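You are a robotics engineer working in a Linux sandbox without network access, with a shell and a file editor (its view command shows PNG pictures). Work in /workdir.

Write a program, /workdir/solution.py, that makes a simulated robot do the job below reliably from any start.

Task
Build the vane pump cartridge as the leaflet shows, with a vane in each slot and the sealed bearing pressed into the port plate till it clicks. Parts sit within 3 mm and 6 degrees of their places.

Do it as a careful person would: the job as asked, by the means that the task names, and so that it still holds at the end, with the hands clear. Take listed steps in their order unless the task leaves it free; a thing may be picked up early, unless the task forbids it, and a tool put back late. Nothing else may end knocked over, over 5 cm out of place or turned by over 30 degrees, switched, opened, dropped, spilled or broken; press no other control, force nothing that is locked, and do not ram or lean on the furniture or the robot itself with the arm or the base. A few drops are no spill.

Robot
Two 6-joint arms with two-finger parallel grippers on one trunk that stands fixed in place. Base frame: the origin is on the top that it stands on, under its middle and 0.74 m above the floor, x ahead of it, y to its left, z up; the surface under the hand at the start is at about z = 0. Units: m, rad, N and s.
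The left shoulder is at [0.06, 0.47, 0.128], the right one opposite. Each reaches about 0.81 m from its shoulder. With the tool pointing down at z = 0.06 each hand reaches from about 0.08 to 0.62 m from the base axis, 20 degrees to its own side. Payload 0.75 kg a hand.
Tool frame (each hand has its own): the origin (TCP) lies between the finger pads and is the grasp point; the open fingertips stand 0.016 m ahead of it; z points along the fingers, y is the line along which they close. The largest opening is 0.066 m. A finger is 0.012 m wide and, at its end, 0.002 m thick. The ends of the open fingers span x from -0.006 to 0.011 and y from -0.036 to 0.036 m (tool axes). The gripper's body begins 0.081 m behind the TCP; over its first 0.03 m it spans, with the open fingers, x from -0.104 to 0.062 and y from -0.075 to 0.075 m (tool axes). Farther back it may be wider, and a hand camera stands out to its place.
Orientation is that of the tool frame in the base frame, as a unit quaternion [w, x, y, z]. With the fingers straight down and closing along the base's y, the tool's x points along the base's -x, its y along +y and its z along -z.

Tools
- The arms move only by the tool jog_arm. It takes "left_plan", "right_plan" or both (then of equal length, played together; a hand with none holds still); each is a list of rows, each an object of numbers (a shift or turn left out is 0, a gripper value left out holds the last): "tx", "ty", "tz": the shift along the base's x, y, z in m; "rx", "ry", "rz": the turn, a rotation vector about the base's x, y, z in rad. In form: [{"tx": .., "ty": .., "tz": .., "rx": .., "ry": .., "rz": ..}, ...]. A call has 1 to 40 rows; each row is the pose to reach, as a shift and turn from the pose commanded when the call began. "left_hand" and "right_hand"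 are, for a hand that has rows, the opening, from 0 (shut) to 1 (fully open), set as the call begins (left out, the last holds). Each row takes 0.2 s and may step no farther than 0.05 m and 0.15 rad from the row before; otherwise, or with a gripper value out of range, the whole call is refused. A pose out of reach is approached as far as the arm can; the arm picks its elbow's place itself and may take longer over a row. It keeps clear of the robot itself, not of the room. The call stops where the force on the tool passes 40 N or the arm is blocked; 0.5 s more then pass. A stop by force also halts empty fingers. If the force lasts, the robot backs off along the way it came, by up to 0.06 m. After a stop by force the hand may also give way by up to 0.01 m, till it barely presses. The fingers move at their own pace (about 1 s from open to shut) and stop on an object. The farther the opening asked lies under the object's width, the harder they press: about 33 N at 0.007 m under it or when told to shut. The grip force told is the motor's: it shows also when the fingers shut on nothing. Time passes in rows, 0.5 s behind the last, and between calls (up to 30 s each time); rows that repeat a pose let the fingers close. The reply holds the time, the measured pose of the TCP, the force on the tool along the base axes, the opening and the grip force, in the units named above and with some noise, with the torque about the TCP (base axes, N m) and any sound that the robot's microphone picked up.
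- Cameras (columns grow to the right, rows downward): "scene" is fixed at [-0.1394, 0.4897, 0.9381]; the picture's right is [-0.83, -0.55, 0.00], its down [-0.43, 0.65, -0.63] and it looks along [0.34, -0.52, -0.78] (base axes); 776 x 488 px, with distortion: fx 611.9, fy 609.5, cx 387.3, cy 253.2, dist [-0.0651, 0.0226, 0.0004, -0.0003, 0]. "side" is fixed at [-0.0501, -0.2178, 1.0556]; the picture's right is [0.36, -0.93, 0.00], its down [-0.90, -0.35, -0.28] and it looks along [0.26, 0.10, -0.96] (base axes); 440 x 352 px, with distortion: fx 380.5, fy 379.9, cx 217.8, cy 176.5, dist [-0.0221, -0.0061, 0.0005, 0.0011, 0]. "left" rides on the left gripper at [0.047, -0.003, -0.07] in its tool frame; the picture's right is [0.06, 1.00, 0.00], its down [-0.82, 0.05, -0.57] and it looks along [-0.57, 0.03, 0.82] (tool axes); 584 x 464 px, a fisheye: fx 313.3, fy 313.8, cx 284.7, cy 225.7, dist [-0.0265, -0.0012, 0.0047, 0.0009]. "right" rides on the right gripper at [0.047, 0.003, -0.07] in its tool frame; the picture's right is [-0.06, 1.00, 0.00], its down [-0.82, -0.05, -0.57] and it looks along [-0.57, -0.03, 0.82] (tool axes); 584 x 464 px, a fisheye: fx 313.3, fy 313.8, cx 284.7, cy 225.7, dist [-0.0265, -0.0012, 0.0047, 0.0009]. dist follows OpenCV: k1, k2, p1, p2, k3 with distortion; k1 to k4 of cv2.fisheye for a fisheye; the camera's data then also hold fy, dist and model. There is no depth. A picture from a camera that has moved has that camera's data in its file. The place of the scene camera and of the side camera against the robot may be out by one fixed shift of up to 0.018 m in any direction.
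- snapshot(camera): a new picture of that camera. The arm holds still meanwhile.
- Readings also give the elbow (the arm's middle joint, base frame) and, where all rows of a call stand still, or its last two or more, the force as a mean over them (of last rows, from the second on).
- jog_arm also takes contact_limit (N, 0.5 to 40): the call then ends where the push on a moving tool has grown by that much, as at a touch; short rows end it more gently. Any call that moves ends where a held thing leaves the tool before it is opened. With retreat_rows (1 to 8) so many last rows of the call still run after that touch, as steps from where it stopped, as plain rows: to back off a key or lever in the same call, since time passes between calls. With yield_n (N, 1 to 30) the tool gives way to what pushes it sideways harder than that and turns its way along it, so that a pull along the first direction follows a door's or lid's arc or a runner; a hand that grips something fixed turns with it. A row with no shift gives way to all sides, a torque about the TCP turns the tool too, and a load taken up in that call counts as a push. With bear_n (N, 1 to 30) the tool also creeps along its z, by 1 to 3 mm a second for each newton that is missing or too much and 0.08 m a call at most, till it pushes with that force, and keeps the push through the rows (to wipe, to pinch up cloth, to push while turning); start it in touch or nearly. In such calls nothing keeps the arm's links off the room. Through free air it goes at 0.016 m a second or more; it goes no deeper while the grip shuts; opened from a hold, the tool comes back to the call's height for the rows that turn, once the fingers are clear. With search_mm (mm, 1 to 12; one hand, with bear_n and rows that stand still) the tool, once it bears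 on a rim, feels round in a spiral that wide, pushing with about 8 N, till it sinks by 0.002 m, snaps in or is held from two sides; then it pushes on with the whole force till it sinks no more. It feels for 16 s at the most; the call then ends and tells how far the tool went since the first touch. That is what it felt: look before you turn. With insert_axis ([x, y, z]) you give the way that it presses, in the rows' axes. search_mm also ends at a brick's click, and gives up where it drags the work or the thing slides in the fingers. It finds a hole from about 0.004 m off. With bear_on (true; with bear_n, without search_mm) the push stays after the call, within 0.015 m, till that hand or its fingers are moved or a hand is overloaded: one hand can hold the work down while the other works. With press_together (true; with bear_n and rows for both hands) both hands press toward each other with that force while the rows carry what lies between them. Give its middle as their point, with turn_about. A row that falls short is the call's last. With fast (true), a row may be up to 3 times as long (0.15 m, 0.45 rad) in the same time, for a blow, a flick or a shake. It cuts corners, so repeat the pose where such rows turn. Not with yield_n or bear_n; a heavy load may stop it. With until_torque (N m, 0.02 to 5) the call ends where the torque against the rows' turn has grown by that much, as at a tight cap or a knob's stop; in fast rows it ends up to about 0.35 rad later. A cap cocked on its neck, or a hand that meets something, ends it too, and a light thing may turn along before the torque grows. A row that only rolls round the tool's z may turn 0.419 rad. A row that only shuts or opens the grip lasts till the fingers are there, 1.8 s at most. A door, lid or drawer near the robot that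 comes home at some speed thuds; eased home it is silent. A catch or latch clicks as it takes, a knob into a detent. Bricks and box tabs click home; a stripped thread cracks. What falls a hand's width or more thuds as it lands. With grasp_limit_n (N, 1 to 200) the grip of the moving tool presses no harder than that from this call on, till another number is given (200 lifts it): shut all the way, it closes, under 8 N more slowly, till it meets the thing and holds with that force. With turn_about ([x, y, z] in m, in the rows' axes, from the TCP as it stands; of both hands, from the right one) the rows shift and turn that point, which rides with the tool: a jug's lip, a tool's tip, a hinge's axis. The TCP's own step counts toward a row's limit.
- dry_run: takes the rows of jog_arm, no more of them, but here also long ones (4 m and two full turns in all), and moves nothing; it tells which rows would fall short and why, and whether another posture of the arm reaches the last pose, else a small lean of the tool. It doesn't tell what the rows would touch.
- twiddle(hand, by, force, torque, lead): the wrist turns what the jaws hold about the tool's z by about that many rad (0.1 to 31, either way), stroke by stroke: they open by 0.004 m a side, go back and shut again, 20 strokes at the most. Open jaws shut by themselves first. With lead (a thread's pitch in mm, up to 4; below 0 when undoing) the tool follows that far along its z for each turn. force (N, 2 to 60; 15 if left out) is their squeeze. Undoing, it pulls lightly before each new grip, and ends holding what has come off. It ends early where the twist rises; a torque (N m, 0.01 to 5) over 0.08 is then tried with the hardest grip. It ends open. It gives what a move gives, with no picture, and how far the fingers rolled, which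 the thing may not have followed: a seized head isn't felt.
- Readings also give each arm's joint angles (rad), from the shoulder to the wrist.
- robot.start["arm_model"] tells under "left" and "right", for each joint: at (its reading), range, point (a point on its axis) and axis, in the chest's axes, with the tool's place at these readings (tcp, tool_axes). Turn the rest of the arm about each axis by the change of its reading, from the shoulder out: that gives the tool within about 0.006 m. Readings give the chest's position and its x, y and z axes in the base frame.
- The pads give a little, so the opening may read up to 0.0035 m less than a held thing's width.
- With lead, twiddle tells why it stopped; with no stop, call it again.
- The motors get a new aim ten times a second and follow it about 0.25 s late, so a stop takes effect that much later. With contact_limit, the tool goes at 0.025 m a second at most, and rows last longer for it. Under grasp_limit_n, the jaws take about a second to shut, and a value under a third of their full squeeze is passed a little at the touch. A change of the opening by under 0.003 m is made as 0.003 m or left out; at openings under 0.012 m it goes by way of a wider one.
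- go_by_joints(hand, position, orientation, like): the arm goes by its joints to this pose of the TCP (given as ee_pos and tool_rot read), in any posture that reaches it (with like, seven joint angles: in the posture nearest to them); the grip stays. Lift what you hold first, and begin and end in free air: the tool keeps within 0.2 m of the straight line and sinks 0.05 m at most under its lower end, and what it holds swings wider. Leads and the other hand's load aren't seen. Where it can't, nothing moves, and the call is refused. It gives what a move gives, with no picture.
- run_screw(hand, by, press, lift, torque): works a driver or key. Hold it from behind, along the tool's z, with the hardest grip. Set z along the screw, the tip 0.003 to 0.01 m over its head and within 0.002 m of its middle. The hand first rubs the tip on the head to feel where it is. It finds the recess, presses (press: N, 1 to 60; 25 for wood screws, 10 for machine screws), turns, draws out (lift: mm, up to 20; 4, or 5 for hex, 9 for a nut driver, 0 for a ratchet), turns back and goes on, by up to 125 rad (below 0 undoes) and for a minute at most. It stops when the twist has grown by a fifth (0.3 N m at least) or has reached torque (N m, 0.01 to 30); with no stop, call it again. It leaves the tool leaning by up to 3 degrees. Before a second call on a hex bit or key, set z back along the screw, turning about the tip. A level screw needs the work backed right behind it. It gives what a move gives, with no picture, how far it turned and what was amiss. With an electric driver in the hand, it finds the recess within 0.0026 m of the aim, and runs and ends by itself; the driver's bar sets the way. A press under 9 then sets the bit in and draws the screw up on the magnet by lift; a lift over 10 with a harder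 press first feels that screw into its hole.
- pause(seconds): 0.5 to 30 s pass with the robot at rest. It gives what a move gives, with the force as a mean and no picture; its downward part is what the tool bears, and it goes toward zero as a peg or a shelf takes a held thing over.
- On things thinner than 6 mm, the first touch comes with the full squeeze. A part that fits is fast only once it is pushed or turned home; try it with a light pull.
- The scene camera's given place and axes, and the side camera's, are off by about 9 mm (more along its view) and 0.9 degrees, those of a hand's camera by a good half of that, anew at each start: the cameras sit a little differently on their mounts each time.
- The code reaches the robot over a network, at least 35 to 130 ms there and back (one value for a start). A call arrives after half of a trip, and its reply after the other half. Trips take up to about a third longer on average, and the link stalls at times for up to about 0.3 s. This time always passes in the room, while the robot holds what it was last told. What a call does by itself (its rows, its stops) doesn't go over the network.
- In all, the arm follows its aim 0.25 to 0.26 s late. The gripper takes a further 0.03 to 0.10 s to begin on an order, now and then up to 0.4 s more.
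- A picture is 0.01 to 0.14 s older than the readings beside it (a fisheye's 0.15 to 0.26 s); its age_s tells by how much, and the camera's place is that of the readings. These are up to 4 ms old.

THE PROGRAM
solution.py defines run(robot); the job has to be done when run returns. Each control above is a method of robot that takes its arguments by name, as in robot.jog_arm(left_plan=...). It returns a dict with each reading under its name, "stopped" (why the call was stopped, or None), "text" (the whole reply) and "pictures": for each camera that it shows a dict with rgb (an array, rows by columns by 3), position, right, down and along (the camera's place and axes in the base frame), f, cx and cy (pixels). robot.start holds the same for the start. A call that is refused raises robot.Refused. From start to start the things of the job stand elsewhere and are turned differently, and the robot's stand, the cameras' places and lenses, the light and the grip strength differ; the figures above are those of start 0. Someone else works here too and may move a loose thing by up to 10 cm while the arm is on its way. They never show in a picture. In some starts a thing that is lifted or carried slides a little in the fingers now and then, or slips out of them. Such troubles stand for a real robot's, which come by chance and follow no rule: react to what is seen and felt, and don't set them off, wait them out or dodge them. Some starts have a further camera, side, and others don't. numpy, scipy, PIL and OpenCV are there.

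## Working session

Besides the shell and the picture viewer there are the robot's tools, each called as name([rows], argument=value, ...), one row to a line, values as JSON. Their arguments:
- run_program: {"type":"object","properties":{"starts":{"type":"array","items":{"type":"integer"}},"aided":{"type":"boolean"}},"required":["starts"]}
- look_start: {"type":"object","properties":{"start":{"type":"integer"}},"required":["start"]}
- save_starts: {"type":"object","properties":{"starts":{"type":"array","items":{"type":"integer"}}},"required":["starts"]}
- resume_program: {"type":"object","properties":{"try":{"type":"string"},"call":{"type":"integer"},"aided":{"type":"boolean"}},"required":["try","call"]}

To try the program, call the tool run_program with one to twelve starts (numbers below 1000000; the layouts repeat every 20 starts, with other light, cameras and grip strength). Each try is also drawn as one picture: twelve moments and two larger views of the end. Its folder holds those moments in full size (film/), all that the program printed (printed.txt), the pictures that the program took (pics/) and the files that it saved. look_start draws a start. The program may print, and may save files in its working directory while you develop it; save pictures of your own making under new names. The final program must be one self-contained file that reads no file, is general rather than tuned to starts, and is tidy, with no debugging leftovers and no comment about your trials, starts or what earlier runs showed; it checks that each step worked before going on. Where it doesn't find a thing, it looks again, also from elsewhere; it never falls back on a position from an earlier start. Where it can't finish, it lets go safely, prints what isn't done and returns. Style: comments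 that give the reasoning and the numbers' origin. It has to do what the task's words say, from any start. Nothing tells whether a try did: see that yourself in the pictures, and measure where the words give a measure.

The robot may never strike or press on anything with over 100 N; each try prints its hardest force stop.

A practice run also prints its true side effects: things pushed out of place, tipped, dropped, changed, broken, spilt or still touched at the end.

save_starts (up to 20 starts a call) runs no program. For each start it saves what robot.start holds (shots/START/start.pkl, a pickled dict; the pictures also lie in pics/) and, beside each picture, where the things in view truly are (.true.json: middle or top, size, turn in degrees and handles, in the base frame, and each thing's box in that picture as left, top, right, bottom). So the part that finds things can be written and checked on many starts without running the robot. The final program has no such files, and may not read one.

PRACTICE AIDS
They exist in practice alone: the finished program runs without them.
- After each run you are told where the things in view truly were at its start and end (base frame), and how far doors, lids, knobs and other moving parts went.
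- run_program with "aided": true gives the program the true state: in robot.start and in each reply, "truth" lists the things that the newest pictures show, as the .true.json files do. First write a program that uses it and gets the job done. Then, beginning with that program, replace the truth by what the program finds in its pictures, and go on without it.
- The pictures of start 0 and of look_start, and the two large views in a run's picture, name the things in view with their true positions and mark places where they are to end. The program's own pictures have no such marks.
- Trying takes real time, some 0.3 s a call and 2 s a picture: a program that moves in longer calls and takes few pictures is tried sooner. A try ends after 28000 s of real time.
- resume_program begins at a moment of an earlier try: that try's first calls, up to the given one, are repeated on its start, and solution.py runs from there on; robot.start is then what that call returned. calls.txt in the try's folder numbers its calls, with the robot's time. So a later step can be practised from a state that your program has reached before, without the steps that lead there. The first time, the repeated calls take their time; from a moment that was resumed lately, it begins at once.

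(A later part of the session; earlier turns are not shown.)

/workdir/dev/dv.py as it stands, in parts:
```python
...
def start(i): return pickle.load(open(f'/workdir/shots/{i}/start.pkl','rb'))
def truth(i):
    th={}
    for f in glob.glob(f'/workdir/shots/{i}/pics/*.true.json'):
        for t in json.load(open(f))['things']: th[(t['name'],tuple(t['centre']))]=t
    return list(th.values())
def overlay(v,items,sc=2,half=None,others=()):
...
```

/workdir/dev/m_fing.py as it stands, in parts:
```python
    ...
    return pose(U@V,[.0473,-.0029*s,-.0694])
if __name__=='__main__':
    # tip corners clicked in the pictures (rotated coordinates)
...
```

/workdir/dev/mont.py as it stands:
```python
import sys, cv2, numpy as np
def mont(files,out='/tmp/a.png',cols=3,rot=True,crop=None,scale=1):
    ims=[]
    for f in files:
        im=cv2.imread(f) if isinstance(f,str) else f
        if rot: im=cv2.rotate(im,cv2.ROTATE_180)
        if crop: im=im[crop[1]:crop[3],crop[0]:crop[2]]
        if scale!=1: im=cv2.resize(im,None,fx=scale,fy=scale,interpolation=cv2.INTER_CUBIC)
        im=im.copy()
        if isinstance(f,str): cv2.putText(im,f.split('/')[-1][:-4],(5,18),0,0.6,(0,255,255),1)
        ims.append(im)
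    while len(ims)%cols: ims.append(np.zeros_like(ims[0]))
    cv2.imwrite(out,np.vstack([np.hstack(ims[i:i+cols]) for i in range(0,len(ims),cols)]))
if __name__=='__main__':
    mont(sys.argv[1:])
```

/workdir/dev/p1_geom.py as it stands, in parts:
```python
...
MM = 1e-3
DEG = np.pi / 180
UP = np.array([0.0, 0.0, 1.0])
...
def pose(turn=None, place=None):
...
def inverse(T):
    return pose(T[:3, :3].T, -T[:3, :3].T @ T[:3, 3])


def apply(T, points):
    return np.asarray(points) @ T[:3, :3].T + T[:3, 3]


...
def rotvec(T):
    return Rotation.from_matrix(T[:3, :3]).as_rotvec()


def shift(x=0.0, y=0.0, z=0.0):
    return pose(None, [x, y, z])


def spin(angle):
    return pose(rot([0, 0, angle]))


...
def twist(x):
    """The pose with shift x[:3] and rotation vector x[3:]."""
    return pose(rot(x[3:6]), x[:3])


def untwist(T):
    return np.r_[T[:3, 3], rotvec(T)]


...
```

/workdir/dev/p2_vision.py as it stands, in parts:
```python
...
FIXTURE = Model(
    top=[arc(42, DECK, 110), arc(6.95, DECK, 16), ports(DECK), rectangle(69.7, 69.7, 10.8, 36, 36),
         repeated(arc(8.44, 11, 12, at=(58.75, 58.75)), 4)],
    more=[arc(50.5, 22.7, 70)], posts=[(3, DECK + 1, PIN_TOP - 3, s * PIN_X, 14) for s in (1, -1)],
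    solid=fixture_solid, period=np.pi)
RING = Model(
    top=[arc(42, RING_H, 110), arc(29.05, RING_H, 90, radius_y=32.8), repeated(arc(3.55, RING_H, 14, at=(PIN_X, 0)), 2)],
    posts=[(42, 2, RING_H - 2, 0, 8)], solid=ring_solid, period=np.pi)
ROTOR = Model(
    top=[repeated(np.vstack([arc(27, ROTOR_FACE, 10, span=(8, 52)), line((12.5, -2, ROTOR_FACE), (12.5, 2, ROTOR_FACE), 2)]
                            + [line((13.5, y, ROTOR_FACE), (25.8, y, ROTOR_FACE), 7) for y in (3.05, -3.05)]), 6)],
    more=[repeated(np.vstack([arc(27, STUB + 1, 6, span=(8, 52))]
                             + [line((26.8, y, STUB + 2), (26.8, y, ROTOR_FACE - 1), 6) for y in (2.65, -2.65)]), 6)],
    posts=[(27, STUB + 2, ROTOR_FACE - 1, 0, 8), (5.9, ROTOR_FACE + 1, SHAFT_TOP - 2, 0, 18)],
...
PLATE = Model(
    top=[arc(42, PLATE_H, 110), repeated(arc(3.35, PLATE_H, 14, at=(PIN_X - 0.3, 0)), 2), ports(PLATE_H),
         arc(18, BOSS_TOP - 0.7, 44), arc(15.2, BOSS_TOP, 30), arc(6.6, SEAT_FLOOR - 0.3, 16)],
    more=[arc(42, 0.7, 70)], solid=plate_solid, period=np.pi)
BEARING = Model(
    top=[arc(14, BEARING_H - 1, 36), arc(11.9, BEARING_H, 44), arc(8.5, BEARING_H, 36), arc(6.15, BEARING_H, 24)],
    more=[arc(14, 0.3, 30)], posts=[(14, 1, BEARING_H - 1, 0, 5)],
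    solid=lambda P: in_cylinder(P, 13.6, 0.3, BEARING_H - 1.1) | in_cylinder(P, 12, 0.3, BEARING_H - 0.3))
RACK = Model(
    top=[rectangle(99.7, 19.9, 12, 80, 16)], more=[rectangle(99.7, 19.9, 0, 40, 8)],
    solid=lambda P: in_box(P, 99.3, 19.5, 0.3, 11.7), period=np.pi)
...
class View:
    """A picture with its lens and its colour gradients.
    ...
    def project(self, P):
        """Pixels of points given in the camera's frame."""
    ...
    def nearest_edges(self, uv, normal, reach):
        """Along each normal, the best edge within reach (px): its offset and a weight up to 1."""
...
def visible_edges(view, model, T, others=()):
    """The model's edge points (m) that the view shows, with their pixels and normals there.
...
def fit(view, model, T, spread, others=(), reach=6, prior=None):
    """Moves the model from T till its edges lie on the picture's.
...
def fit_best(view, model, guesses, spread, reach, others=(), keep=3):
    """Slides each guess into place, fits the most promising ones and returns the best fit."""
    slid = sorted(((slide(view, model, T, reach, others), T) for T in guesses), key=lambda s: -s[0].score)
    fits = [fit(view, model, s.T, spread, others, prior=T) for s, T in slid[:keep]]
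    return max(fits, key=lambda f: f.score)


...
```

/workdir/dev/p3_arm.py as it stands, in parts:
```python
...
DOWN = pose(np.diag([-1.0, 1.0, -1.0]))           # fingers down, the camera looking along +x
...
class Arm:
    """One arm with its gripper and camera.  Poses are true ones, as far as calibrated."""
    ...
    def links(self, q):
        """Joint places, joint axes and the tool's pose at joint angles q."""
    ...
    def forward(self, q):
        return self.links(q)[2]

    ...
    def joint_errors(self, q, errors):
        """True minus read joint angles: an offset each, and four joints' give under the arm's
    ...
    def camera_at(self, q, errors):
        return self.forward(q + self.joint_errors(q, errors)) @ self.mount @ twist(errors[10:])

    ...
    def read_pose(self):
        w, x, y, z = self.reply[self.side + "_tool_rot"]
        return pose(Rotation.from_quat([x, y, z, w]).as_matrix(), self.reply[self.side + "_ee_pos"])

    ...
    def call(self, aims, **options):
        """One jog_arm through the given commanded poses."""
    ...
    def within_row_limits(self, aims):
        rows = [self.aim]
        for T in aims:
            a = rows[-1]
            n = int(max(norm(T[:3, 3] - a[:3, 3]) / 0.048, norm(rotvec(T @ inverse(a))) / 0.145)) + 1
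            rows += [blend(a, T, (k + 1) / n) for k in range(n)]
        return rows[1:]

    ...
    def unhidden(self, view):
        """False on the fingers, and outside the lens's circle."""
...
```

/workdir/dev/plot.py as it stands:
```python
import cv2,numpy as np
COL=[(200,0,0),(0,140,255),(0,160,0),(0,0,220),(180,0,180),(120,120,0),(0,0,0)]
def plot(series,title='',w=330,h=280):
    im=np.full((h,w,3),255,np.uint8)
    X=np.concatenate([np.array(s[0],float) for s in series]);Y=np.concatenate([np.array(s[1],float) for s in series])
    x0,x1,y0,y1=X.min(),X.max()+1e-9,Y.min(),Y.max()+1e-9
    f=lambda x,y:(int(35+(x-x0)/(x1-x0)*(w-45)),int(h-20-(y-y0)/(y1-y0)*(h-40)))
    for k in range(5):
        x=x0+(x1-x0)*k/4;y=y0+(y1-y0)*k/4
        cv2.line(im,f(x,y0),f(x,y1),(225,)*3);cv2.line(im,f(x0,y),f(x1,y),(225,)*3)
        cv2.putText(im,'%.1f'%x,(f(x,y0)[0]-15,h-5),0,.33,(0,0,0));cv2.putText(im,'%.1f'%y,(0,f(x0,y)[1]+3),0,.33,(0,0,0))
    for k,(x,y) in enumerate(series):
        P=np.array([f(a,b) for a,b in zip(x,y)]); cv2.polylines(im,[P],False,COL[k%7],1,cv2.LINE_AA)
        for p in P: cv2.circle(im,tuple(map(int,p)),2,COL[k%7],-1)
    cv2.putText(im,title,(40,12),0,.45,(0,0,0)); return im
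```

```bash
cd /workdir/dev
cat > e6.py <<'E'

import pickle, time
np.set_printoptions(suppress=True,precision=2,linewidth=170,formatter={'float':lambda x:'%6.2f'%x})
def run(robot):
    arm=Arm(robot,'right')
    arm.aim=pose(DOWN[:3,:3],arm.aim[:3,3])
    for X,yaw in (((.24,0,.14),70),((.29,.04,.14),0)):
        T=shift(*X)@spin(yaw*DEG)@DOWN
        h=np.arctan2(X[1]+.47,X[0]-.06); B=spin(h)[:3,:3]
        at=lambda r,t,z: pose(None,B@np.array([r,t,z])*MM)@T
        def rec(tag,G=None):
            r=arm.read_pose(); G=arm.aim if G is None else G
            print(tag,(r[:3,3]-G[:3,3])@B/MM,rotvec(r@inverse(G))@B*1e3,np.array(arm.reply['right_force'])@B,arm.reply['clock'])
        arm.call(arm.within_row_limits([at(0,0,30),T])); rec('there')
        if yaw==70:
          for k in range(10):
            arm.call([arm.aim]*2); rec('hold')
        for (r,t) in [(0,0),(0,0),(0,0),(.5,0),(1,0),(2,0),(-1,0),(0,.5),(0,1),(0,-1),(0,-2)]:
            arm.call([at(r,t-5,8),at(r,t-10,16),at(r,t-10,16),at(r,t-5,12),at(r,t,8),at(r,t,4),at(r,t,0)]); rec(f'app {r:4} {t:4}')
        for z in (4,8,12,16,20,24):
            arm.call([at(r,t,-z)]); rec('down')
        for k in range(3):
            arm.call([at(r,t-5,8),at(r,t-10,16),at(r,t-10,16),at(r,t-5,12),at(r,t,8),at(r,t,4),at(r,t,0)]); rec(f'app')
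            arm.call([at(r,t,-z) for z in (4,8,12,16,20,24)],**[{},dict(contact_limit=10),dict(yield_n=5)][k]); rec('long down')
E
cat p1_geom.py p2_vision.py p3_arm.py e6.py > ../solution.py
```

```text
(no output)
```

run_program(starts=[0])

```text
start 0: the program ran to its end; ended at 80 s after 58 calls; force stops 0; side effects: none; picture: runs/007_start0/film.png
truly, at the start (base frame, m): cam ring middle [0.161, 0.188, 0.012], turned 87.0 degrees; slotted rotor middle [0.391, 0.188, 0.036], turned 44.0 degrees; carbon vane middle [0.204, -0.12, 0.016], turned -30.0 degrees; carbon vane middle [0.188, -0.148, 0.016], turned -30.0 degrees; carbon vane middle [0.172, -0.175, 0.016], turned -30.0 degrees; carbon vane middle [0.156, -0.203, 0.016], turned -30.0 degrees; carbon vane middle [0.14, -0.231, 0.016], turned -30.0 degrees; carbon vane middle [0.124, -0.258, 0.016], turned -30.0 degrees; port plate middle [0.358, -0.176, 0.01], turned 64.0 degrees; sealed bearing middle [0.343, -0.375, 0.005], turned -66.0 degrees; rotor block middle [0.27, 0.285, 0.008], turned -90.0 degrees; vane rack middle [0.164, -0.189, 0.006], turned -120.0 degrees; vane sets carton middle [0.68, 0.51, 0.025], turned -94.0 degrees; leaflet middle [0.565, -0.081, 0.133], turned -92.0 degrees
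truly, at the end (base frame, m): cam ring middle [0.161, 0.188, 0.012], turned 87.0 degrees; slotted rotor middle [0.391, 0.188, 0.036], turned 44.0 degrees; carbon vane middle [0.204, -0.12, 0.016], turned -30.0 degrees; carbon vane middle [0.188, -0.148, 0.016], turned -30.0 degrees; carbon vane middle [0.172, -0.175, 0.016], turned -30.0 degrees; carbon vane middle [0.156, -0.203, 0.016], turned -30.0 degrees; carbon vane middle [0.14, -0.231, 0.016], turned -30.0 degrees; carbon vane middle [0.124, -0.258, 0.016], turned -30.0 degrees; port plate middle [0.358, -0.176, 0.01], turned 64.0 degrees; sealed bearing middle [0.343, -0.375, 0.005], turned -66.0 degrees; rotor block middle [0.27, 0.285, 0.008], turned -90.0 degrees; vane rack middle [0.164, -0.189, 0.006], turned -120.0 degrees; leaflet middle [0.565, -0.081, 0.133], turned -92.0 degrees; vane sets carton middle [0.68, 0.51, 0.025], turned -94.0 degrees
 38.2
app [ -0.39  -2.86  -5.30] [  1.79  20.51  -1.92] [  7.45  -1.00   4.00] 40.1
long down [ -1.24  -2.87  -1.20] [  1.21  16.07  -1.92] [  4.37  -0.79   3.00] 41.9
app [ -0.27  -3.46  -5.10] [  1.79  20.51   0.87] [  8.62  -0.98   3.20] 43.9
long down [ -1.08  -3.02  -2.10] [  1.21  16.07  -1.92] [  3.68  -0.09   3.40] 45.6
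app [ -0.30  -3.36  -5.10] [  1.79  20.51  -1.92] [  7.08  -1.14   3.40] 47.6
long down [ -0.41  -3.08  -0.00] [  0.63  11.64  -1.92] [  1.71  -0.84   3.90] 49.3
there [ -5.67   3.81  18.60] [  0.89  22.35  76.04] [ -3.34   0.36   0.20] 51.7
app    0    0 [ -5.66   1.61  24.80] [  0.72  17.88  72.04] [ -9.64   0.70  -1.60] 52.4
app    0    0 [ -8.31  -4.19  26.20] [  2.90  27.65  68.04] [ -4.18   0.75  -2.20] 53.4
app    0    0 [ -8.00  -6.35  25.40] [  2.90  27.65  68.04] [  9.11   1.69  -0.90] 54.1
app  0.5    0 [-10.76  -6.93  30.70] [  0.25  28.65  68.04] [ -3.07   0.48  -2.50] 54.9
app    1    0 [-11.99  -9.45  30.90] [  2.07  29.47  68.04] [  2.29   1.25  -1.90] 55.7
app    2    0 [-12.94  -9.54  31.00] [  2.07  29.47  68.04] [  5.22   0.60  -1.40] 56.4
app   -1    0 [-12.83 -15.56  33.70] [  2.43  38.41  66.03] [  4.49   1.48  -4.00] 57.4
app    0  0.5 [  0.00   0.00   0.00] [  0.00   0.00   0.00] [  1.77   0.69  -4.40] 58.1
app    0    1 [ -2.26  -5.97   3.20] [ -4.00 -10.58  -2.00] [ 24.06  -1.54   4.50] 60.1
app    0   -1 [ -2.28  -6.83   3.10] [ -4.00 -10.58  -2.00] [ 25.36  -0.52   6.10] 62.0
app    0   -2 [ -2.40  -7.75   2.80] [ -4.00 -10.58  -2.00] [ 24.49  -0.80   4.20] 64.0
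down [ -1.91  -7.64   2.30] [ -4.00 -10.58  -2.00] [ 25.75  -0.67   4.80] 64.7
down [ -1.82  -7.59   2.70] [ -4.00 -10.58  -2.00] [ 24.78  -0.45   3.50] 65.5
down [ -2.84  -7.51   1.50] [ -4.00 -10.58  -2.00] [ 25.05  -1.54   3.60] 66.2
down [ -3.51  -7.48   2.30] [ -4.00 -10.58  -2.00] [  8.34  -0.74  -2.20] 67.2
down [ -2.92  -7.33   4.50] [ -5.00 -13.23  -4.00] [ 22.98  -0.61   4.40] 68.0
down [ -2.55  -6.94   4.50] [ -5.00 -13.23  -2.00] [ 23.62  -1.53   2.70] 68.7
app [ -1.84  -7.06   3.90] [ -4.00 -10.58  -2.00] [ 25.78  -1.21   3.80] 70.7
long down [ -2.98  -6.47   3.70] [ -5.00 -13.23  -2.00] [ 23.30  -0.35   2.90] 72.4
app [ -2.26  -6.37   3.40] [ -4.00 -10.58  -2.00] [ 24.73  -0.59   4.20] 74.4
long down [ -3.29  -6.51   3.70] [ -5.83 -11.40   0.00] [ 23.64  -0.86   3.00] 76.1
app [ -2.34  -6.19   3.60] [ -5.83 -11.40  -2.00] [ 24.86  -0.64   4.90] 78.1
long down [ -3.45  -5.92   4.60] [ -5.83 -11.40  -2.00] [ 22.15  -1.20   2.00] 79.8
```

```bash
cd /workdir; cat runs/007_start0/printed.txt
```

```text
there [  0.21  -0.56   2.20] [  1.75  13.30  -6.34] [  3.09   0.33   3.10] 2.6
hold [  0.46  -0.36   0.90] [  0.63  11.64  -6.34] [  3.10   0.01   3.30] 3.5
hold [  0.33  -0.30   0.70] [  1.75  13.30  -6.34] [  2.60  -0.08   3.60] 4.5
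hold [  0.24  -0.34   0.40] [  1.75  13.30  -6.34] [  2.57   0.56   4.50] 5.4
hold [  0.24  -0.34  -0.20] [  1.75  13.30  -6.34] [  2.99  -0.25   2.50] 6.4
hold [  0.14  -0.37  -0.40] [  1.21  16.08  -6.34] [  1.33   0.72   2.80] 7.3
hold [  0.14  -0.37  -0.60] [  1.21  16.08  -6.34] [  2.20  -0.98   2.90] 8.3
hold [  0.14  -0.37  -0.50] [  1.21  16.08  -6.34] [  1.10   0.21   3.00] 9.2
hold [  0.14  -0.37  -0.60] [  1.21  16.08  -3.56] [  0.65  -0.29   2.10] 10.2
hold [  0.11  -0.28  -0.80] [  2.33  17.74  -3.56] [  1.60   0.29   3.00] 11.2
hold [  0.01  -0.32  -0.90] [  2.33  17.74  -3.56] [ -0.06  -0.13   2.40] 12.1
app    0    0 [ -0.22  -2.23  -3.50] [  0.67  18.86  -0.77] [  7.16  -0.79   2.80] 14.1
app    0    0 [ -0.71  -2.63  -4.20] [  0.67  18.86  -0.77] [  7.63  -0.08   3.20] 16.0
app    0    0 [ -1.08  -2.77  -4.30] [  1.79  20.52  -0.77] [  8.75  -1.04   2.90] 18.0
app  0.5    0 [ -0.45  -3.19  -2.50] [  1.21  16.07  -1.92] [  5.68  -1.14   3.40] 20.0
app    1    0 [ -0.19  -2.69  -1.00] [  1.75  13.30  -1.92] [  4.26  -0.51   3.70] 21.9
app    2    0 [ -0.78  -2.64  -0.80] [  1.75  13.30  -1.92] [  4.86  -0.39   3.70] 23.9
app   -1    0 [ -0.65  -1.28  -7.20] [  0.72  26.06   0.87] [ 11.21  -0.74   3.00] 25.9
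app    0  0.5 [ -0.89  -3.20  -5.50] [  1.25  23.28  -1.92] [  9.40  -0.79   3.60] 27.8
app    0    1 [ -0.19  -2.46  -3.70] [  0.67  18.85  -1.92] [  7.49  -1.09   2.60] 29.8
app    0   -1 [ -0.36  -2.24  -4.60] [  1.79  20.51  -1.92] [  7.54  -0.11   3.30] 31.7
app    0   -2 [ -0.85  -3.04  -5.10] [  1.25  23.28  -1.92] [  9.12  -0.90   3.10] 33.7
down [ -0.63  -3.06  -5.00] [  1.79  20.51  -1.92] [  7.80  -1.08   3.20] 34.4
down [ -0.80  -2.91  -4.40] [  0.67  18.85  -1.92] [  7.28  -1.39   2.40] 35.2
down [ -0.89  -2.95  -3.70] [  0.67  18.85  -1.92] [  7.84  -1.17   3.10] 35.9
down [ -1.02  -2.89  -3.60] [  2.33  17.73  -1.92] [  6.94  -0.23   2.40] 36.7
down [ -0.61  -2.84  -1.50] [  1.75  13.30  -1.92] [  4.49  -1.38   2.90] 37.5
down [ -0.55  -2.71  -0.50] [  1.75  13.30  -1.92] [  1.20  -1.47   3.50] 38.2
app [ -0.39  -2.86  -5.30] [  1.79  20.51  -1.92] [  7.45  -1.00   4.00] 40.1
long down [ -1.24  -2.87  -1.20] [  1.21  16.07  -1.92] [  4.37  -0.79   3.00] 41.9
app [ -0.27  -3.46  -5.10] [  1.79  20.51   0.87] [  8.62  -0.98   3.20] 43.9
long down [ -1.08  -3.02  -2.10] [  1.21  16.07  -1.92] [  3.68  -0.09   3.40] 45.6
app [ -0.30  -3.36  -5.10] [  1.79  20.51  -1.92] [  7.08  -1.14   3.40] 47.6
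long down [ -0.41  -3.08  -0.00] [  0.63  11.64  -1.92] [  1.71  -0.84   3.90] 49.3
there [ -5.67   3.81  18.60] [  0.89  22.35  76.04] [ -3.34   0.36   0.20] 51.7
app    0    0 [ -5.66   1.61  24.80] [  0.72  17.88  72.04] [ -9.64   0.70  -1.60] 52.4
app    0    0 [ -8.31  -4.19  26.20] [  2.90  27.65  68.04] [ -4.18   0.75  -2.20] 53.4
app    0    0 [ -8.00  -6.35  25.40] [  2.90  27.65  68.04] [  9.11   1.69  -0.90] 54.1
app  0.5    0 [-10.76  -6.93  30.70] [  0.25  28.65  68.04] [ -3.07   0.48  -2.50] 54.9
app    1    0 [-11.99  -9.45  30.90] [  2.07  29.47  68.04] [  2.29   1.25  -1.90] 55.7
app    2    0 [-12.94  -9.54  31.00] [  2.07  29.47  68.04] [  5.22   0.60  -1.40] 56.4
app   -1    0 [-12.83 -15.56  33.70] [  2.43  38.41  66.03] [  4.49   1.48  -4.00] 57.4
app    0  0.5 [  0.00   0.00   0.00] [  0.00   0.00   0.00] [  1.77   0.69  -4.40] 58.1
app    0    1 [ -2.26  -5.97   3.20] [ -4.00 -10.58  -2.00] [ 24.06  -1.54   4.50] 60.1
app    0   -1 [ -2.28  -6.83   3.10] [ -4.00 -10.58  -2.00] [ 25.36  -0.52   6.10] 62.0
app    0   -2 [ -2.40  -7.75   2.80] [ -4.00 -10.58  -2.00] [ 24.49  -0.80   4.20] 64.0
down [ -1.91  -7.64   2.30] [ -4.00 -10.58  -2.00] [ 25.75  -0.67   4.80] 64.7
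down [ -1.82  -7.59   2.70] [ -4.00 -10.58  -2.00] [ 24.78  -0.45   3.50] 65.5
down [ -2.84  -7.51   1.50] [ -4.00 -10.58  -2.00] [ 25.05  -1.54   3.60] 66.2
down [ -3.51  -7.48   2.30] [ -4.00 -10.58  -2.00] [  8.34  -0.74  -2.20] 67.2
down [ -2.92  -7.33   4.50] [ -5.00 -13.23  -4.00] [ 22.98  -0.61   4.40] 68.0
down [ -2.55  -6.94   4.50] [ -5.00 -13.23  -2.00] [ 23.62  -1.53   2.70] 68.7
app [ -1.84  -7.06   3.90] [ -4.00 -10.58  -2.00] [ 25.78  -1.21   3.80] 70.7
long down [ -2.98  -6.47   3.70] [ -5.00 -13.23  -2.00] [ 23.30  -0.35   2.90] 72.4
app [ -2.26  -6.37   3.40] [ -4.00 -10.58  -2.00] [ 24.73  -0.59   4.20] 74.4
long down [ -3.29  -6.51   3.70] [ -5.83 -11.40   0.00] [ 23.64  -0.86   3.00] 76.1
app [ -2.34  -6.19   3.60] [ -5.83 -11.40  -2.00] [ 24.86  -0.64   4.90] 78.1
long down [ -3.45  -5.92   4.60] [ -5.83 -11.40  -2.00] [ 22.15  -1.20   2.00] 79.8
```

```bash
cd /workdir/dev
cat > t12.py <<'E'
from dv import *
class R: start=start(0)
def load(arm,f):
    d=pickle.load(open(f,'rb')); v=View(d['picture']); arm.mount=d['mount']; v.q,v.opening=d['q'],d['opening']; v.T=arm.camera_at(v.q,arm.errors); v.free=arm.unhidden(v); return v
if __name__=='__main__':
  out={}
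  for side in ('right','left'):
    arm=Arm(R,side); obs=[]; ims=[]
    for k in range(10):
        v=load(arm,f'../runs/005_start0/cal_{side}{k}.pkl')
        t=time.time()
        f=fit_best(v,FIXTURE,[shift(.24,0,0)@spin(a*DEG) for a in (-4,0,4)],(20,20,20,6,6,6),60)
        f=fit(v,FIXTURE,f.T,(20,20,20,6,6,6),reach=10)
        print(side,k,'%.2f'%f.score,f.count,untwist(f.T)/np.repeat([MM,DEG],3),np.sqrt(np.diag(np.linalg.inv(f.information)))/np.repeat([MM,DEG],3),'%.2f'%(time.time()-t))
        obs.append((v.q,inverse(v.T)@f.T,f.information)); ims.append(overlay(v,[(FIXTURE,f.T)],1))
    out[side]=(arm.mount,obs)
    if side=='right': mont(ims[:6],cols=3,scale=.75)
  pickle.dump(out,open('cal.pk','wb'))
E
rm /tmp/a.png; python t12.py
```

```text
right 0 0.85 428 [229.     0.2   -0.11   0.27   3.    -2.01] [0.13 0.23 0.29 0.17 0.14 0.13] 0.15
right 1 0.84 444 [228.66  -3.1   -0.69   0.3    3.31  -2.03] [0.14 0.1  0.23 0.13 0.16 0.09] 0.15
right 2 0.83 443 [226.38   1.99   1.69   0.8    2.77  -1.77] [0.1  0.13 0.22 0.15 0.12 0.11] 0.15
right 3 0.81 386 [234.27  -0.12   0.55   1.18   3.19  -1.97] [0.1  0.21 0.17 0.16 0.11 0.13] 0.15
right 4 0.86 424 [229.92  -0.2    0.67   0.85   2.27  -1.8 ] [0.07 0.09 0.16 0.12 0.1  0.09] 0.14
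right 5 0.84 425 [229.51  -3.55  -0.1    0.6    3.13  -1.96] [0.1  0.09 0.17 0.11 0.11 0.09] 0.14
right 6 0.87 428 [226.2   -0.68   1.36   0.71   2.43  -1.7 ] [0.1  0.1  0.19 0.11 0.15 0.08] 0.13
right 7 0.84 389 [232.1   -1.38   1.12   0.07   3.31  -2.61] [0.09 0.19 0.17 0.16 0.11 0.12] 0.12
right 8 0.85 391 [233.24  -0.33   0.65   1.06   3.04  -2.02] [0.13 0.19 0.2  0.16 0.12 0.13] 0.14
right 9 0.86 443 [227.82   0.9   -0.03   0.67   2.26  -1.76] [0.1  0.14 0.26 0.18 0.14 0.11] 0.13
left 0 0.82 427 [237.61  -4.34  -2.14  -0.3    0.97   3.91] [0.14 0.26 0.32 0.18 0.15 0.14] 0.13
left 1 0.84 445 [235.01  -6.13  -3.96  -0.11   0.1    4.14] [0.11 0.13 0.22 0.15 0.13 0.11] 0.14
left 2 0.83 448 [235.76  -3.26  -3.67  -0.76   0.58   4.09] [0.13 0.11 0.24 0.13 0.15 0.1 ] 0.17
left 3 0.79 389 [234.25  -3.24   0.45  -0.47   2.52   3.7 ] [0.1  0.22 0.17 0.17 0.11 0.13] 0.16
left 4 0.81 427 [236.16  -4.29  -4.58  -0.35  -0.82   4.07] [0.08 0.1  0.17 0.13 0.11 0.1 ] 0.15
left 5 0.85 441 [233.41  -4.17  -3.88  -0.19  -0.72   4.1 ] [0.11 0.1  0.18 0.11 0.14 0.08] 0.16
left 6 0.78 429 [235.36  -2.75  -3.88  -0.84   0.1    4.  ] [0.11 0.11 0.21 0.14 0.12 0.1 ] 0.15
left 7 0.80 385 [234.89  -3.37  -0.84  -0.27   2.2    3.45] [0.14 0.21 0.21 0.16 0.12 0.14] 0.15
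left 8 0.82 409 [235.13  -4.86   0.    -0.44   1.53   3.92] [0.08 0.18 0.17 0.15 0.11 0.11] 0.14
left 9 0.84 451 [237.45  -5.07  -4.48  -0.45  -0.36   4.19] [0.1  0.15 0.28 0.18 0.14 0.12] 0.15
```

View /tmp/a.png

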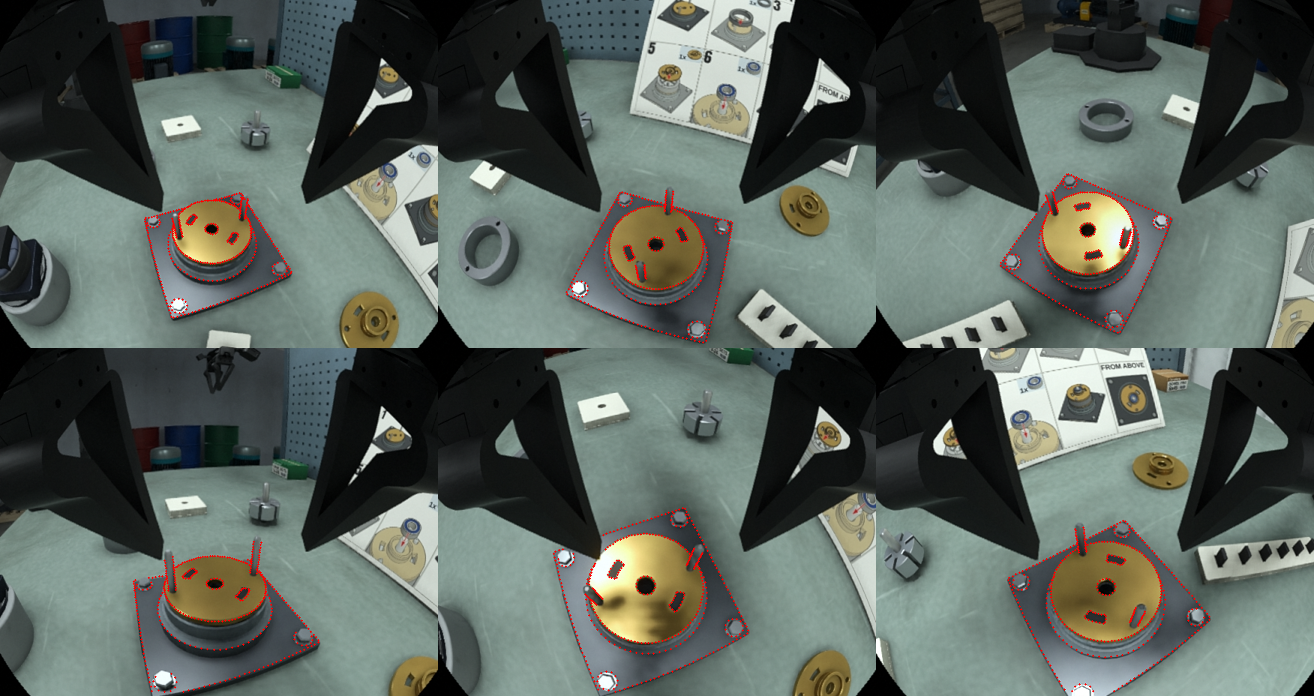

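```bash
cd /workdir/dev; cat > t13.py <<'E'
from dv import *
from t12 import R,load
out=pickle.load(open('cal.pk','rb'))
arms={s:Arm(R,s) for s in out}
for s in arms: arms[s].mount=out[s][0]
U=np.repeat([MM,DEG],3)
def solve(sig,use):
    def res(x,show=False):
        F=shift(x[0],x[1])@spin(x[2]); r=[]
        for i,s in enumerate(arms):
            e=x[3+16*i:19+16*i]*sig
            for k,(q,C,inf) in enumerate(out[s][1]):
                d=untwist(inverse(F)@arms[s].camera_at(q,e)@C@shift(0,0,.05)@inverse(shift(0,0,.05)))
                d=untwist(inverse(F@shift(0,0,.06))@arms[s].camera_at(q,e)@C@shift(0,0,.06))
                if show: print(s,k,k in use,d/U)
                if k in use: r.append(d/U/[.4,.4,.4,.2,.2,.2])
            r.append(x[3+16*i:19+16*i])
            if show: print('off',e[:6]/DEG,'flex',e[6:10]/DEG,'mount',e[10:]/U)
        return np.concatenate(r)
    x=least_squares(res,np.r_[.24,0,0,np.zeros(32)],x_scale=np.r_[.001,.001,.01,np.ones(32)]).x
    print(x[:3]/U[[0,1,3]],(res(x,True)**2).sum())
    for i,s in enumerate(arms): arms[s].errors=x[3+16*i:19+16*i]*sig
sig=np.r_[np.full(6,2*DEG),np.array([.3,.3,1,1])*DEG,np.full(3,1*MM),np.full(3,.5*DEG)]
import sys
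solve(sig,eval(sys.argv[1]))
tr={t['name']:t for t in truth(0)}
for s,items in (('right',[(PLATE,'port plate',90),(BEARING,'sealed bearing',0),(RACK,'vane rack',0)]),('left',[(RING,'cam ring',90),(ROTOR,'slotted rotor',0)])):
    for k,(m,n,a) in enumerate(items):
        for j in range(2):
            v=load(arms[s],f'../runs/005_start0/part_{s}{k}{j}.pkl')
            T=shift(*tr[n]['centre'][:2])@spin((tr[n]['yaw']+a)*DEG)
            f=fit_best(v,m,[T],(10,10,10,3,3,5),30)
            print(s,n,'%.2f'%f.score,(f.T[:3,3]-T[:3,3])/MM,rotvec(f.T@inverse(T))/DEG)
E
python t13.py "range(10)"
```

```text
right 0 True [ 0.51  0.3  -0.35 -0.44  0.09 -0.02]
right 1 True [ 0.01 -0.09  0.66 -0.19  0.49 -0.16]
right 2 True [-0.05 -0.16 -0.8   0.29  0.16 -0.05]
right 3 True [-0.18  0.11 -0.25  0.36  0.2   0.59]
right 4 True [-0.2  -0.53 -0.05  0.53 -0.35 -0.02]
right 5 True [ 0.07 -0.03  0.26  0.    0.44 -0.08]
right 6 True [-0.32 -0.36  0.1   0.31  0.01 -0.02]
right 7 True [ 0.2  -0.14  1.11 -0.66  0.41 -0.11]
right 8 True [-0.39  0.12 -0.02  0.25  0.02  0.41]
right 9 True [ 0.34  0.31 -0.71  0.2  -0.44 -0.16]
off [ 0.95  1.2  -1.09 -2.61 -0.46 -1.19] flex [-0.06  0.1   0.23  0.25] mount [ 0.16 -0.67 -2.97 -0.18 -0.02 -0.1 ]
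left 0 True [ 0.42 -0.33 -0.75  0.19 -0.03 -0.11]
left 1 True [-0.27 -0.25 -0.47 -0.23  0.08 -0.02]
left 2 True [-0.14  0.01 -0.21 -0.05  0.16  0.04]
left 3 True [0.06 0.57 0.7  0.28 0.54 0.05]
left 4 True [-0.52  0.75  0.19 -0.39 -0.54 -0.03]
left 5 True [-0.21  0.35  0.43  0.01 -0.2  -0.02]
left 6 True [ 0.03 -0.03  0.15 -0.06 -0.18 -0.09]
left 7 True [ 0.35 -0.27  0.28  0.3   0.26 -0.29]
left 8 True [0.5  0.08 0.71 0.35 0.22 0.03]
left 9 True [-0.21 -0.4  -0.95 -0.3  -0.47  0.08]
off [-0.38  0.38 -0.57 -0.14  0.72 -3.72] flex [-0.07  0.11  0.54 -0.55] mount [ 0.09 -1.47 -2.96 -0.38 -0.14  0.23]
[236.97   0.88   0.52] 209.10595093356403
right port plate 0.88 [ 3.98  0.17 -1.37] [ 0.34 -0.48  0.54]
right port plate 0.87 [ 4.13  0.82 -0.79] [-0.01  0.97  0.26]
right sealed bearing 0.84 [ 5.98 -0.33 -4.86] [-0.38  0.7   0.  ]
right sealed bearing 0.95 [ 5.79  1.13 -4.84] [ 0.99  0.31 -0.  ]
right vane rack 0.98 [ 2.61 -0.77  3.4 ] [-0.56 -0.72  0.33]
right vane rack 0.93 [-0.62  0.45 -3.18] [5.16 8.21 0.34]
left cam ring 0.99 [ 0.41 -0.61 -4.19] [-0.59  0.    1.15]
left cam ring 0.76 [ 0.53  0.13 -2.98] [-0.59 -0.82  1.41]
left slotted rotor 0.68 [ 1.48  1.63 -1.3 ] [ 0.43 -0.24  0.59]
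left slotted rotor 0.67 [ 1.39  0.76 -1.03] [-1.36 -0.83 -0.31]
```

```bash
cd /workdir/dev; sed -i 's/np.full(3,1\*MM)/np.full(3,3*MM)/' t13.py; python t13.py "range(10)" | grep -v True; python t13.py "[1,2,3,4]"
```

```text
off [ 0.83  1.74 -1.2  -2.61 -0.55 -1.29] flex [-0.1   0.09 -0.29 -0.21] mount [ 0.06  0.25 -4.56 -0.21 -0.   -0.1 ]
off [-0.52  0.67 -0.55 -0.14  0.66 -3.87] flex [-0.09  0.1   0.19 -0.9 ] mount [ 0.18 -0.97 -4.07 -0.42 -0.14  0.2 ]
[238.17   1.17   0.52] 185.20277889708484
right port plate 0.88 [ 5.02  0.06 -1.36] [ 0.27 -0.41  0.54]
right port plate 0.87 [ 5.17  0.56 -0.77] [-0.07  1.07  0.25]
right sealed bearing 0.84 [ 6.65 -0.7  -4.53] [-0.41  0.8   0.  ]
right sealed bearing 0.95 [ 6.42  0.65 -4.58] [ 0.98  0.44 -0.  ]
right vane rack 0.98 [ 3.3  -0.48  3.78] [-0.72 -0.65  0.33]
right vane rack 0.93 [ 0.15  0.65 -2.87] [5.01 8.31 0.31]
left cam ring 0.99 [ 1.07 -0.37 -3.99] [-0.51  0.04  1.15]
left cam ring 0.76 [ 1.13  0.46 -2.79] [-0.49 -0.79  1.41]
left slotted rotor 0.68 [ 2.23  2.33 -1.31] [ 0.45 -0.19  0.6 ]
left slotted rotor 0.67 [ 2.08  1.51 -1.01] [-1.31 -0.81 -0.3 ]
right 0 False [ 0.68  0.75 -0.14 -0.69  0.08 -0.08]
right 1 True [ 0.16  0.05  0.79 -0.35  0.61 -0.21]
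right 2 True [-0.04  0.08 -0.7   0.18  0.06 -0.1 ]
right 3 True [-0.09  0.05 -0.02  0.08  0.13  0.48]
right 4 True [-0.03 -0.32 -0.09  0.36 -0.3  -0.06]
right 5 False [ 0.3  -0.54  0.37  0.01  0.6  -0.12]
right 6 False [-0.87 -0.47  0.16  0.34 -0.13 -0.06]
right 7 False [-0.14  0.12  1.35 -0.91  0.28 -0.22]
right 8 False [0.08 0.04 0.18 0.02 0.03 0.34]
right 9 False [ 0.52  0.64 -0.74 -0.01 -0.4  -0.21]
off [ 0.68  2.23 -1.   -2.6  -0.49 -1.43] flex [-0.12 -0.07 -0.05  0.04] mount [ 0.16  1.57 -4.47 -0.04 -0.05 -0.15]
left 0 False [ 0.57 -0.87 -1.22  0.32 -0.08 -0.16]
left 1 True [-0.13 -0.31 -0.61 -0.04  0.06 -0.05]
left 2 True [ 0.26 -0.32 -0.17  0.    0.15 -0.  ]
left 3 True [ 0.09  0.16  0.44  0.35  0.38 -0.02]
left 4 True [-0.23  0.61  0.42 -0.24 -0.46 -0.04]
left 5 False [-0.23  0.36  0.57  0.23 -0.29 -0.05]
left 6 False [ 0.5   0.03  0.33 -0.06 -0.26 -0.12]
left 7 False [ 0.81 -0.57  0.01  0.31  0.1  -0.33]
left 8 False [ 0.35 -0.38  0.39  0.49  0.11 -0.04]
left 9 False [-0.   -0.67 -1.1  -0.15 -0.43  0.06]
off [-0.72  0.81 -0.09 -0.25  0.61 -4.06] flex [-0.11  0.    0.56 -1.16] mount [ 0.38 -0.37 -3.84 -0.33 -0.2   0.16]
[239.93   2.25   0.56] 73.6808362006162
right port plate 0.88 [ 7.18  0.6  -1.24] [ 0.07 -0.3   0.53]
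right port plate 0.87 [ 7.09  1.37 -0.97] [-0.21  1.03  0.26]
right sealed bearing 0.84 [ 8.61 -0.93 -4.07] [-0.52  0.99  0.  ]
right sealed bearing 0.95 [ 8.26  0.78 -4.71] [0.83 0.55 0.  ]
right vane rack 0.98 [4.71 0.95 4.22] [-1.   -0.61  0.32]
right vane rack 0.93 [ 1.24  2.17 -2.87] [4.79 8.25 0.29]
left cam ring 0.99 [ 2.27  0.59 -5.03] [-0.29  0.07  1.13]
left cam ring 0.76 [ 2.49  1.68 -3.69] [-0.37 -0.69  1.37]
left slotted rotor 0.68 [ 3.27  4.01 -1.9 ] [ 0.56 -0.13  0.58]
left slotted rotor 0.67 [ 3.26  3.37 -1.35] [-1.28 -0.74 -0.32]
```

```bash
cd /workdir/dev; cat > t14.py <<'E'
from dv import *
from t12 import R,load
out=pickle.load(open('cal.pk','rb'))
arms={s:Arm(R,s) for s in out}
for s in arms: arms[s].mount=out[s][0]
U=np.repeat([MM,DEG],3)
def cam(a,q,e,ex):
    places,axes,tool=a.links(q)
    d=a.joint_errors(q,e)
    com=apply(tool,[.02,0,-.12])
    tau=np.array([np.cross(com-places[j],-UP)@axes[j] for j in range(6)])
    d=d+ex[:3]*tau[3:]/.1*.3*DEG+ex[3:6]*np.tanh(tau[3:]/.01)*.2*DEG
    return a.forward(q+d)@twist(e[10:])@a.mount
def solve(sig,sscale,sex):
    def res(x,show=False):
        F=shift(x[0],x[1])@spin(x[2]); r=[]
        for i,s in enumerate(arms):
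            y=x[3+23*i:26+23*i]; e=y[:16]*sig; sc=1+y[16]*sscale; ex=y[17:]*sex
            D=[]
            for k,(q,C,inf) in enumerate(out[s][1]):
                C=C@shift(0,0,.04); C=pose(C[:3,:3],C[:3,3]*sc)
                d=untwist(inverse(F@shift(0,0,.04))@cam(arms[s],q,e,ex)@C); D.append(d/U)
                r.append(d/U/[.4,.4,.4,.2,.2,.2])
            r.append(y)
            if show: print('off',e[:6]/DEG,'flex',e[6:10]/DEG,'mount',e[10:]/U,'\n  scale %.4f'%sc,ex,'rms',np.std(D,0))
        return np.concatenate(r)
    x=least_squares(res,np.r_[.24,0,0,np.zeros(46)],x_scale=np.r_[.001,.001,.01,np.ones(46)]).x
    print(x[:3]/U[[0,1,3]],(res(x,True)**2).sum()); print()
sig=np.r_[np.full(6,2*DEG),np.array([.3,.3,1,1])*DEG,np.full(3,3*MM),np.full(3,.5*DEG)]
solve(sig,0,0); solve(sig,.03,0); solve(sig,.03,np.array([1,1,1,0,0,0])*3); solve(sig,.03,np.array([0,0,0,1,1,1])*3)
E
python t14.py
```

```text
Traceback (most recent call last):
  File "/workdir/dev/t14.py", line 30, in <module>
    solve(sig,0,0); solve(sig,.03,0); solve(sig,.03,np.array([1,1,1,0,0,0])*3); solve(sig,.03,np.array([0,0,0,1,1,1])*3)
    ~~~~~^^^^^^^^^
  File "/workdir/dev/t14.py", line 27, in solve
    x=least_squares(res,np.r_[.24,0,0,np.zeros(46)],x_scale=np.r_[.001,.001,.01,np.ones(46)]).x
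      ~~~~~~~~~~~~~^^^^^^^^^^^^^^^^^^^^^^^^^^^^^^^^^^^^^^^^^^^^^^^^^^^^^^^^^^^^^^^^^^^^^^^^^^
  File "/workdir/dev/t14.py", line 22, in res
    d=untwist(inverse(F@shift(0,0,.04))@cam(arms[s],q,e,ex)@C); D.append(d/U)
                                        ~~~^^^^^^^^^^^^^^^^
  File "/workdir/dev/t14.py", line 12, in cam
    d=d+ex[:3]*tau[3:]/.1*.3*DEG+ex[3:6]*np.tanh(tau[3:]/.01)*.2*DEG
      ~^~~~~~~~~~~~~~~~~~~~~~~~~
ValueError: operands could not be broadcast together with shapes (6,) (3,) 
```

```bash
cd /workdir/dev; sed -i 's/d=d+ex\[:3\]/d[3:]+=ex[:3]/' t14.py; python t14.py 2>&1 | tail -30
```

```text
off [ 0.81  1.81 -0.99 -2.61 -0.56 -1.35] flex [-0.1   0.03 -0.36 -0.26] mount [ 2.12  0.22 -4.17  0.07 -0.21 -0.08] 
  scale 1.0000 [ 0. -0. -0. -0. -0. -0.] rms [0.26 0.3  0.55 0.36 0.27 0.23]
off [-0.54  0.65 -0.54 -0.13  0.7  -3.85] flex [-0.09  0.09  0.26 -0.92] mount [ 2.66 -0.24 -2.93 -0.04 -0.42  0.24] 
  scale 1.0000 [0. 0. 0. 0. 0. 0.] rms [0.28 0.41 0.56 0.22 0.29 0.09]
[238.27   1.25   0.56] 182.9554233305433

off [ 0.72  2.24 -0.7  -2.6  -0.8  -1.44] flex [-0.15 -0.01 -0.77 -0.95] mount [ 0.55  0.19 -1.99  0.06 -0.17 -0.09] 
  scale 0.9801 [ 0. -0. -0. -0.  0. -0.] rms [0.25 0.19 0.45 0.36 0.26 0.21]
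off [-0.59  1.31 -0.22 -0.13  0.3  -3.88] flex [-0.15  0.07 -0.44 -2.02] mount [ 0.36 -0.09  0.18 -0.04 -0.36  0.24] 
  scale 0.9701 [0. 0. 0. 0. 0. 0.] rms [0.32 0.36 0.2  0.15 0.26 0.08]
[239.1    1.21   0.58] 142.2076482924002

off [ 0.7   2.33 -0.74 -2.6  -0.83 -1.46] flex [-0.16 -0.01 -0.55 -0.5 ] mount [ 0.33  0.17 -2.23  0.06 -0.24 -0.09] 
  scale 0.9802 [-0.95 -1.67 -0.67 -0.    0.   -0.  ] rms [0.24 0.2  0.45 0.37 0.25 0.21]
off [-0.62  1.36 -0.16 -0.12  0.25 -3.91] flex [-0.16  0.06 -0.2  -1.55] mount [-0.13 -0.04  0.08 -0.05 -0.47  0.24] 
  scale 0.9691 [-2.25 -1.88  0.09  0.    0.    0.  ] rms [0.3  0.36 0.2  0.15 0.25 0.07]
[239.33   1.31   0.58] 139.30926896560976

off [ 0.68  2.19 -0.68 -2.6  -0.78 -1.45] flex [-0.14 -0.02 -0.55 -0.74] mount [ 0.7   0.18 -2.01  0.06 -0.18 -0.09] 
  scale 0.9814 [ 0.   -0.   -0.    0.14 -0.14 -1.37] rms [0.24 0.19 0.45 0.37 0.25 0.2 ]
off [-0.62  1.51 -0.11 -0.12  0.23 -3.94] flex [-0.17  0.04 -0.41 -1.57] mount [-0.18 -0.02 -0.28 -0.05 -0.48  0.25] 
  scale 0.9691 [ 0.    0.    0.   -0.66 -0.64  0.29] rms [0.34 0.33 0.2  0.15 0.26 0.07]
[239.41   1.04   0.55] 138.6212235138806
```

```bash
cd /workdir/dev; cat > t15.py <<'E'
from dv import *
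from t12 import R,load
print([start(i)['pictures']['right']['f'] for i in range(8)],[start(i)['pictures']['left']['f'] for i in range(8)])
out=pickle.load(open('cal.pk','rb'))
for side in out:
    arm=Arm(R,side); data=[]
    for k in range(10):
        v=load(arm,f'../runs/005_start0/cal_{side}{k}.pkl'); C=out[side][1][k][1]
        P,uv,n=visible_edges(v,FIXTURE,v.T@C); off,w=v.nearest_edges(uv,n,2)
        data.append((v,C,P,n,(uv*n).sum(1)+off,w))
    f0,c0,k0=v.f.copy(),v.c.copy(),v.k.copy()
    for use in ([0,0,0,0,0],[1,0,0,0,0],[1,1,1,1,0],[1,1,1,1,1]):
        def res(x):
            r=[]; y=x[:5]*use
            for i,(v,C,P,n,t,w) in enumerate(data):
                v.f=f0*(1+y[0]); v.c=c0+y[1:3]*100; v.k=k0+[y[3],0,0,0,0,0,0,0,0]
                r.append(((v.project(apply(C@twist(x[5+6*i:11+6*i]),P*[1,1,1+y[4]]))*n).sum(1)-t)*w)
            return np.r_[np.concatenate(r),x[:5]*1e-3]
        s=least_squares(res,np.zeros(65),loss='cauchy',f_scale=.4,x_scale='jac')
        print(side,use,'cost %.1f'%s.cost,s.x[:5]*100)
E
python t15.py
```

```text
[313.3, 313.3, 313.3, 313.3, 313.3, 313.3, 313.3, 313.3] [313.3, 313.3, 313.3, 313.3, 313.3, 313.3, 313.3, 313.3]
right [0, 0, 0, 0, 0] cost 209.9 [0. 0. 0. 0. 0.]
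right [1, 0, 0, 0, 0] cost 209.6 [ 0.33  0.    0.   -0.   -0.  ]
right [1, 1, 1, 1, 0] cost 206.8 [ 0.47 -1.61 -5.05 -0.55  0.  ]
right [1, 1, 1, 1, 1] cost 199.7 [ 2.51 -2.24  9.34  0.32  3.61]
left [0, 0, 0, 0, 0] cost 219.1 [0. 0. 0. 0. 0.]
left [1, 0, 0, 0, 0] cost 218.9 [ 0.35  0.   -0.    0.    0.  ]
left [1, 1, 1, 1, 0] cost 212.1 [ 0.48  2.9  -8.7  -0.82 -0.  ]
left [1, 1, 1, 1, 1] cost 204.5 [2.81 3.12 7.31 0.02 3.71]
```

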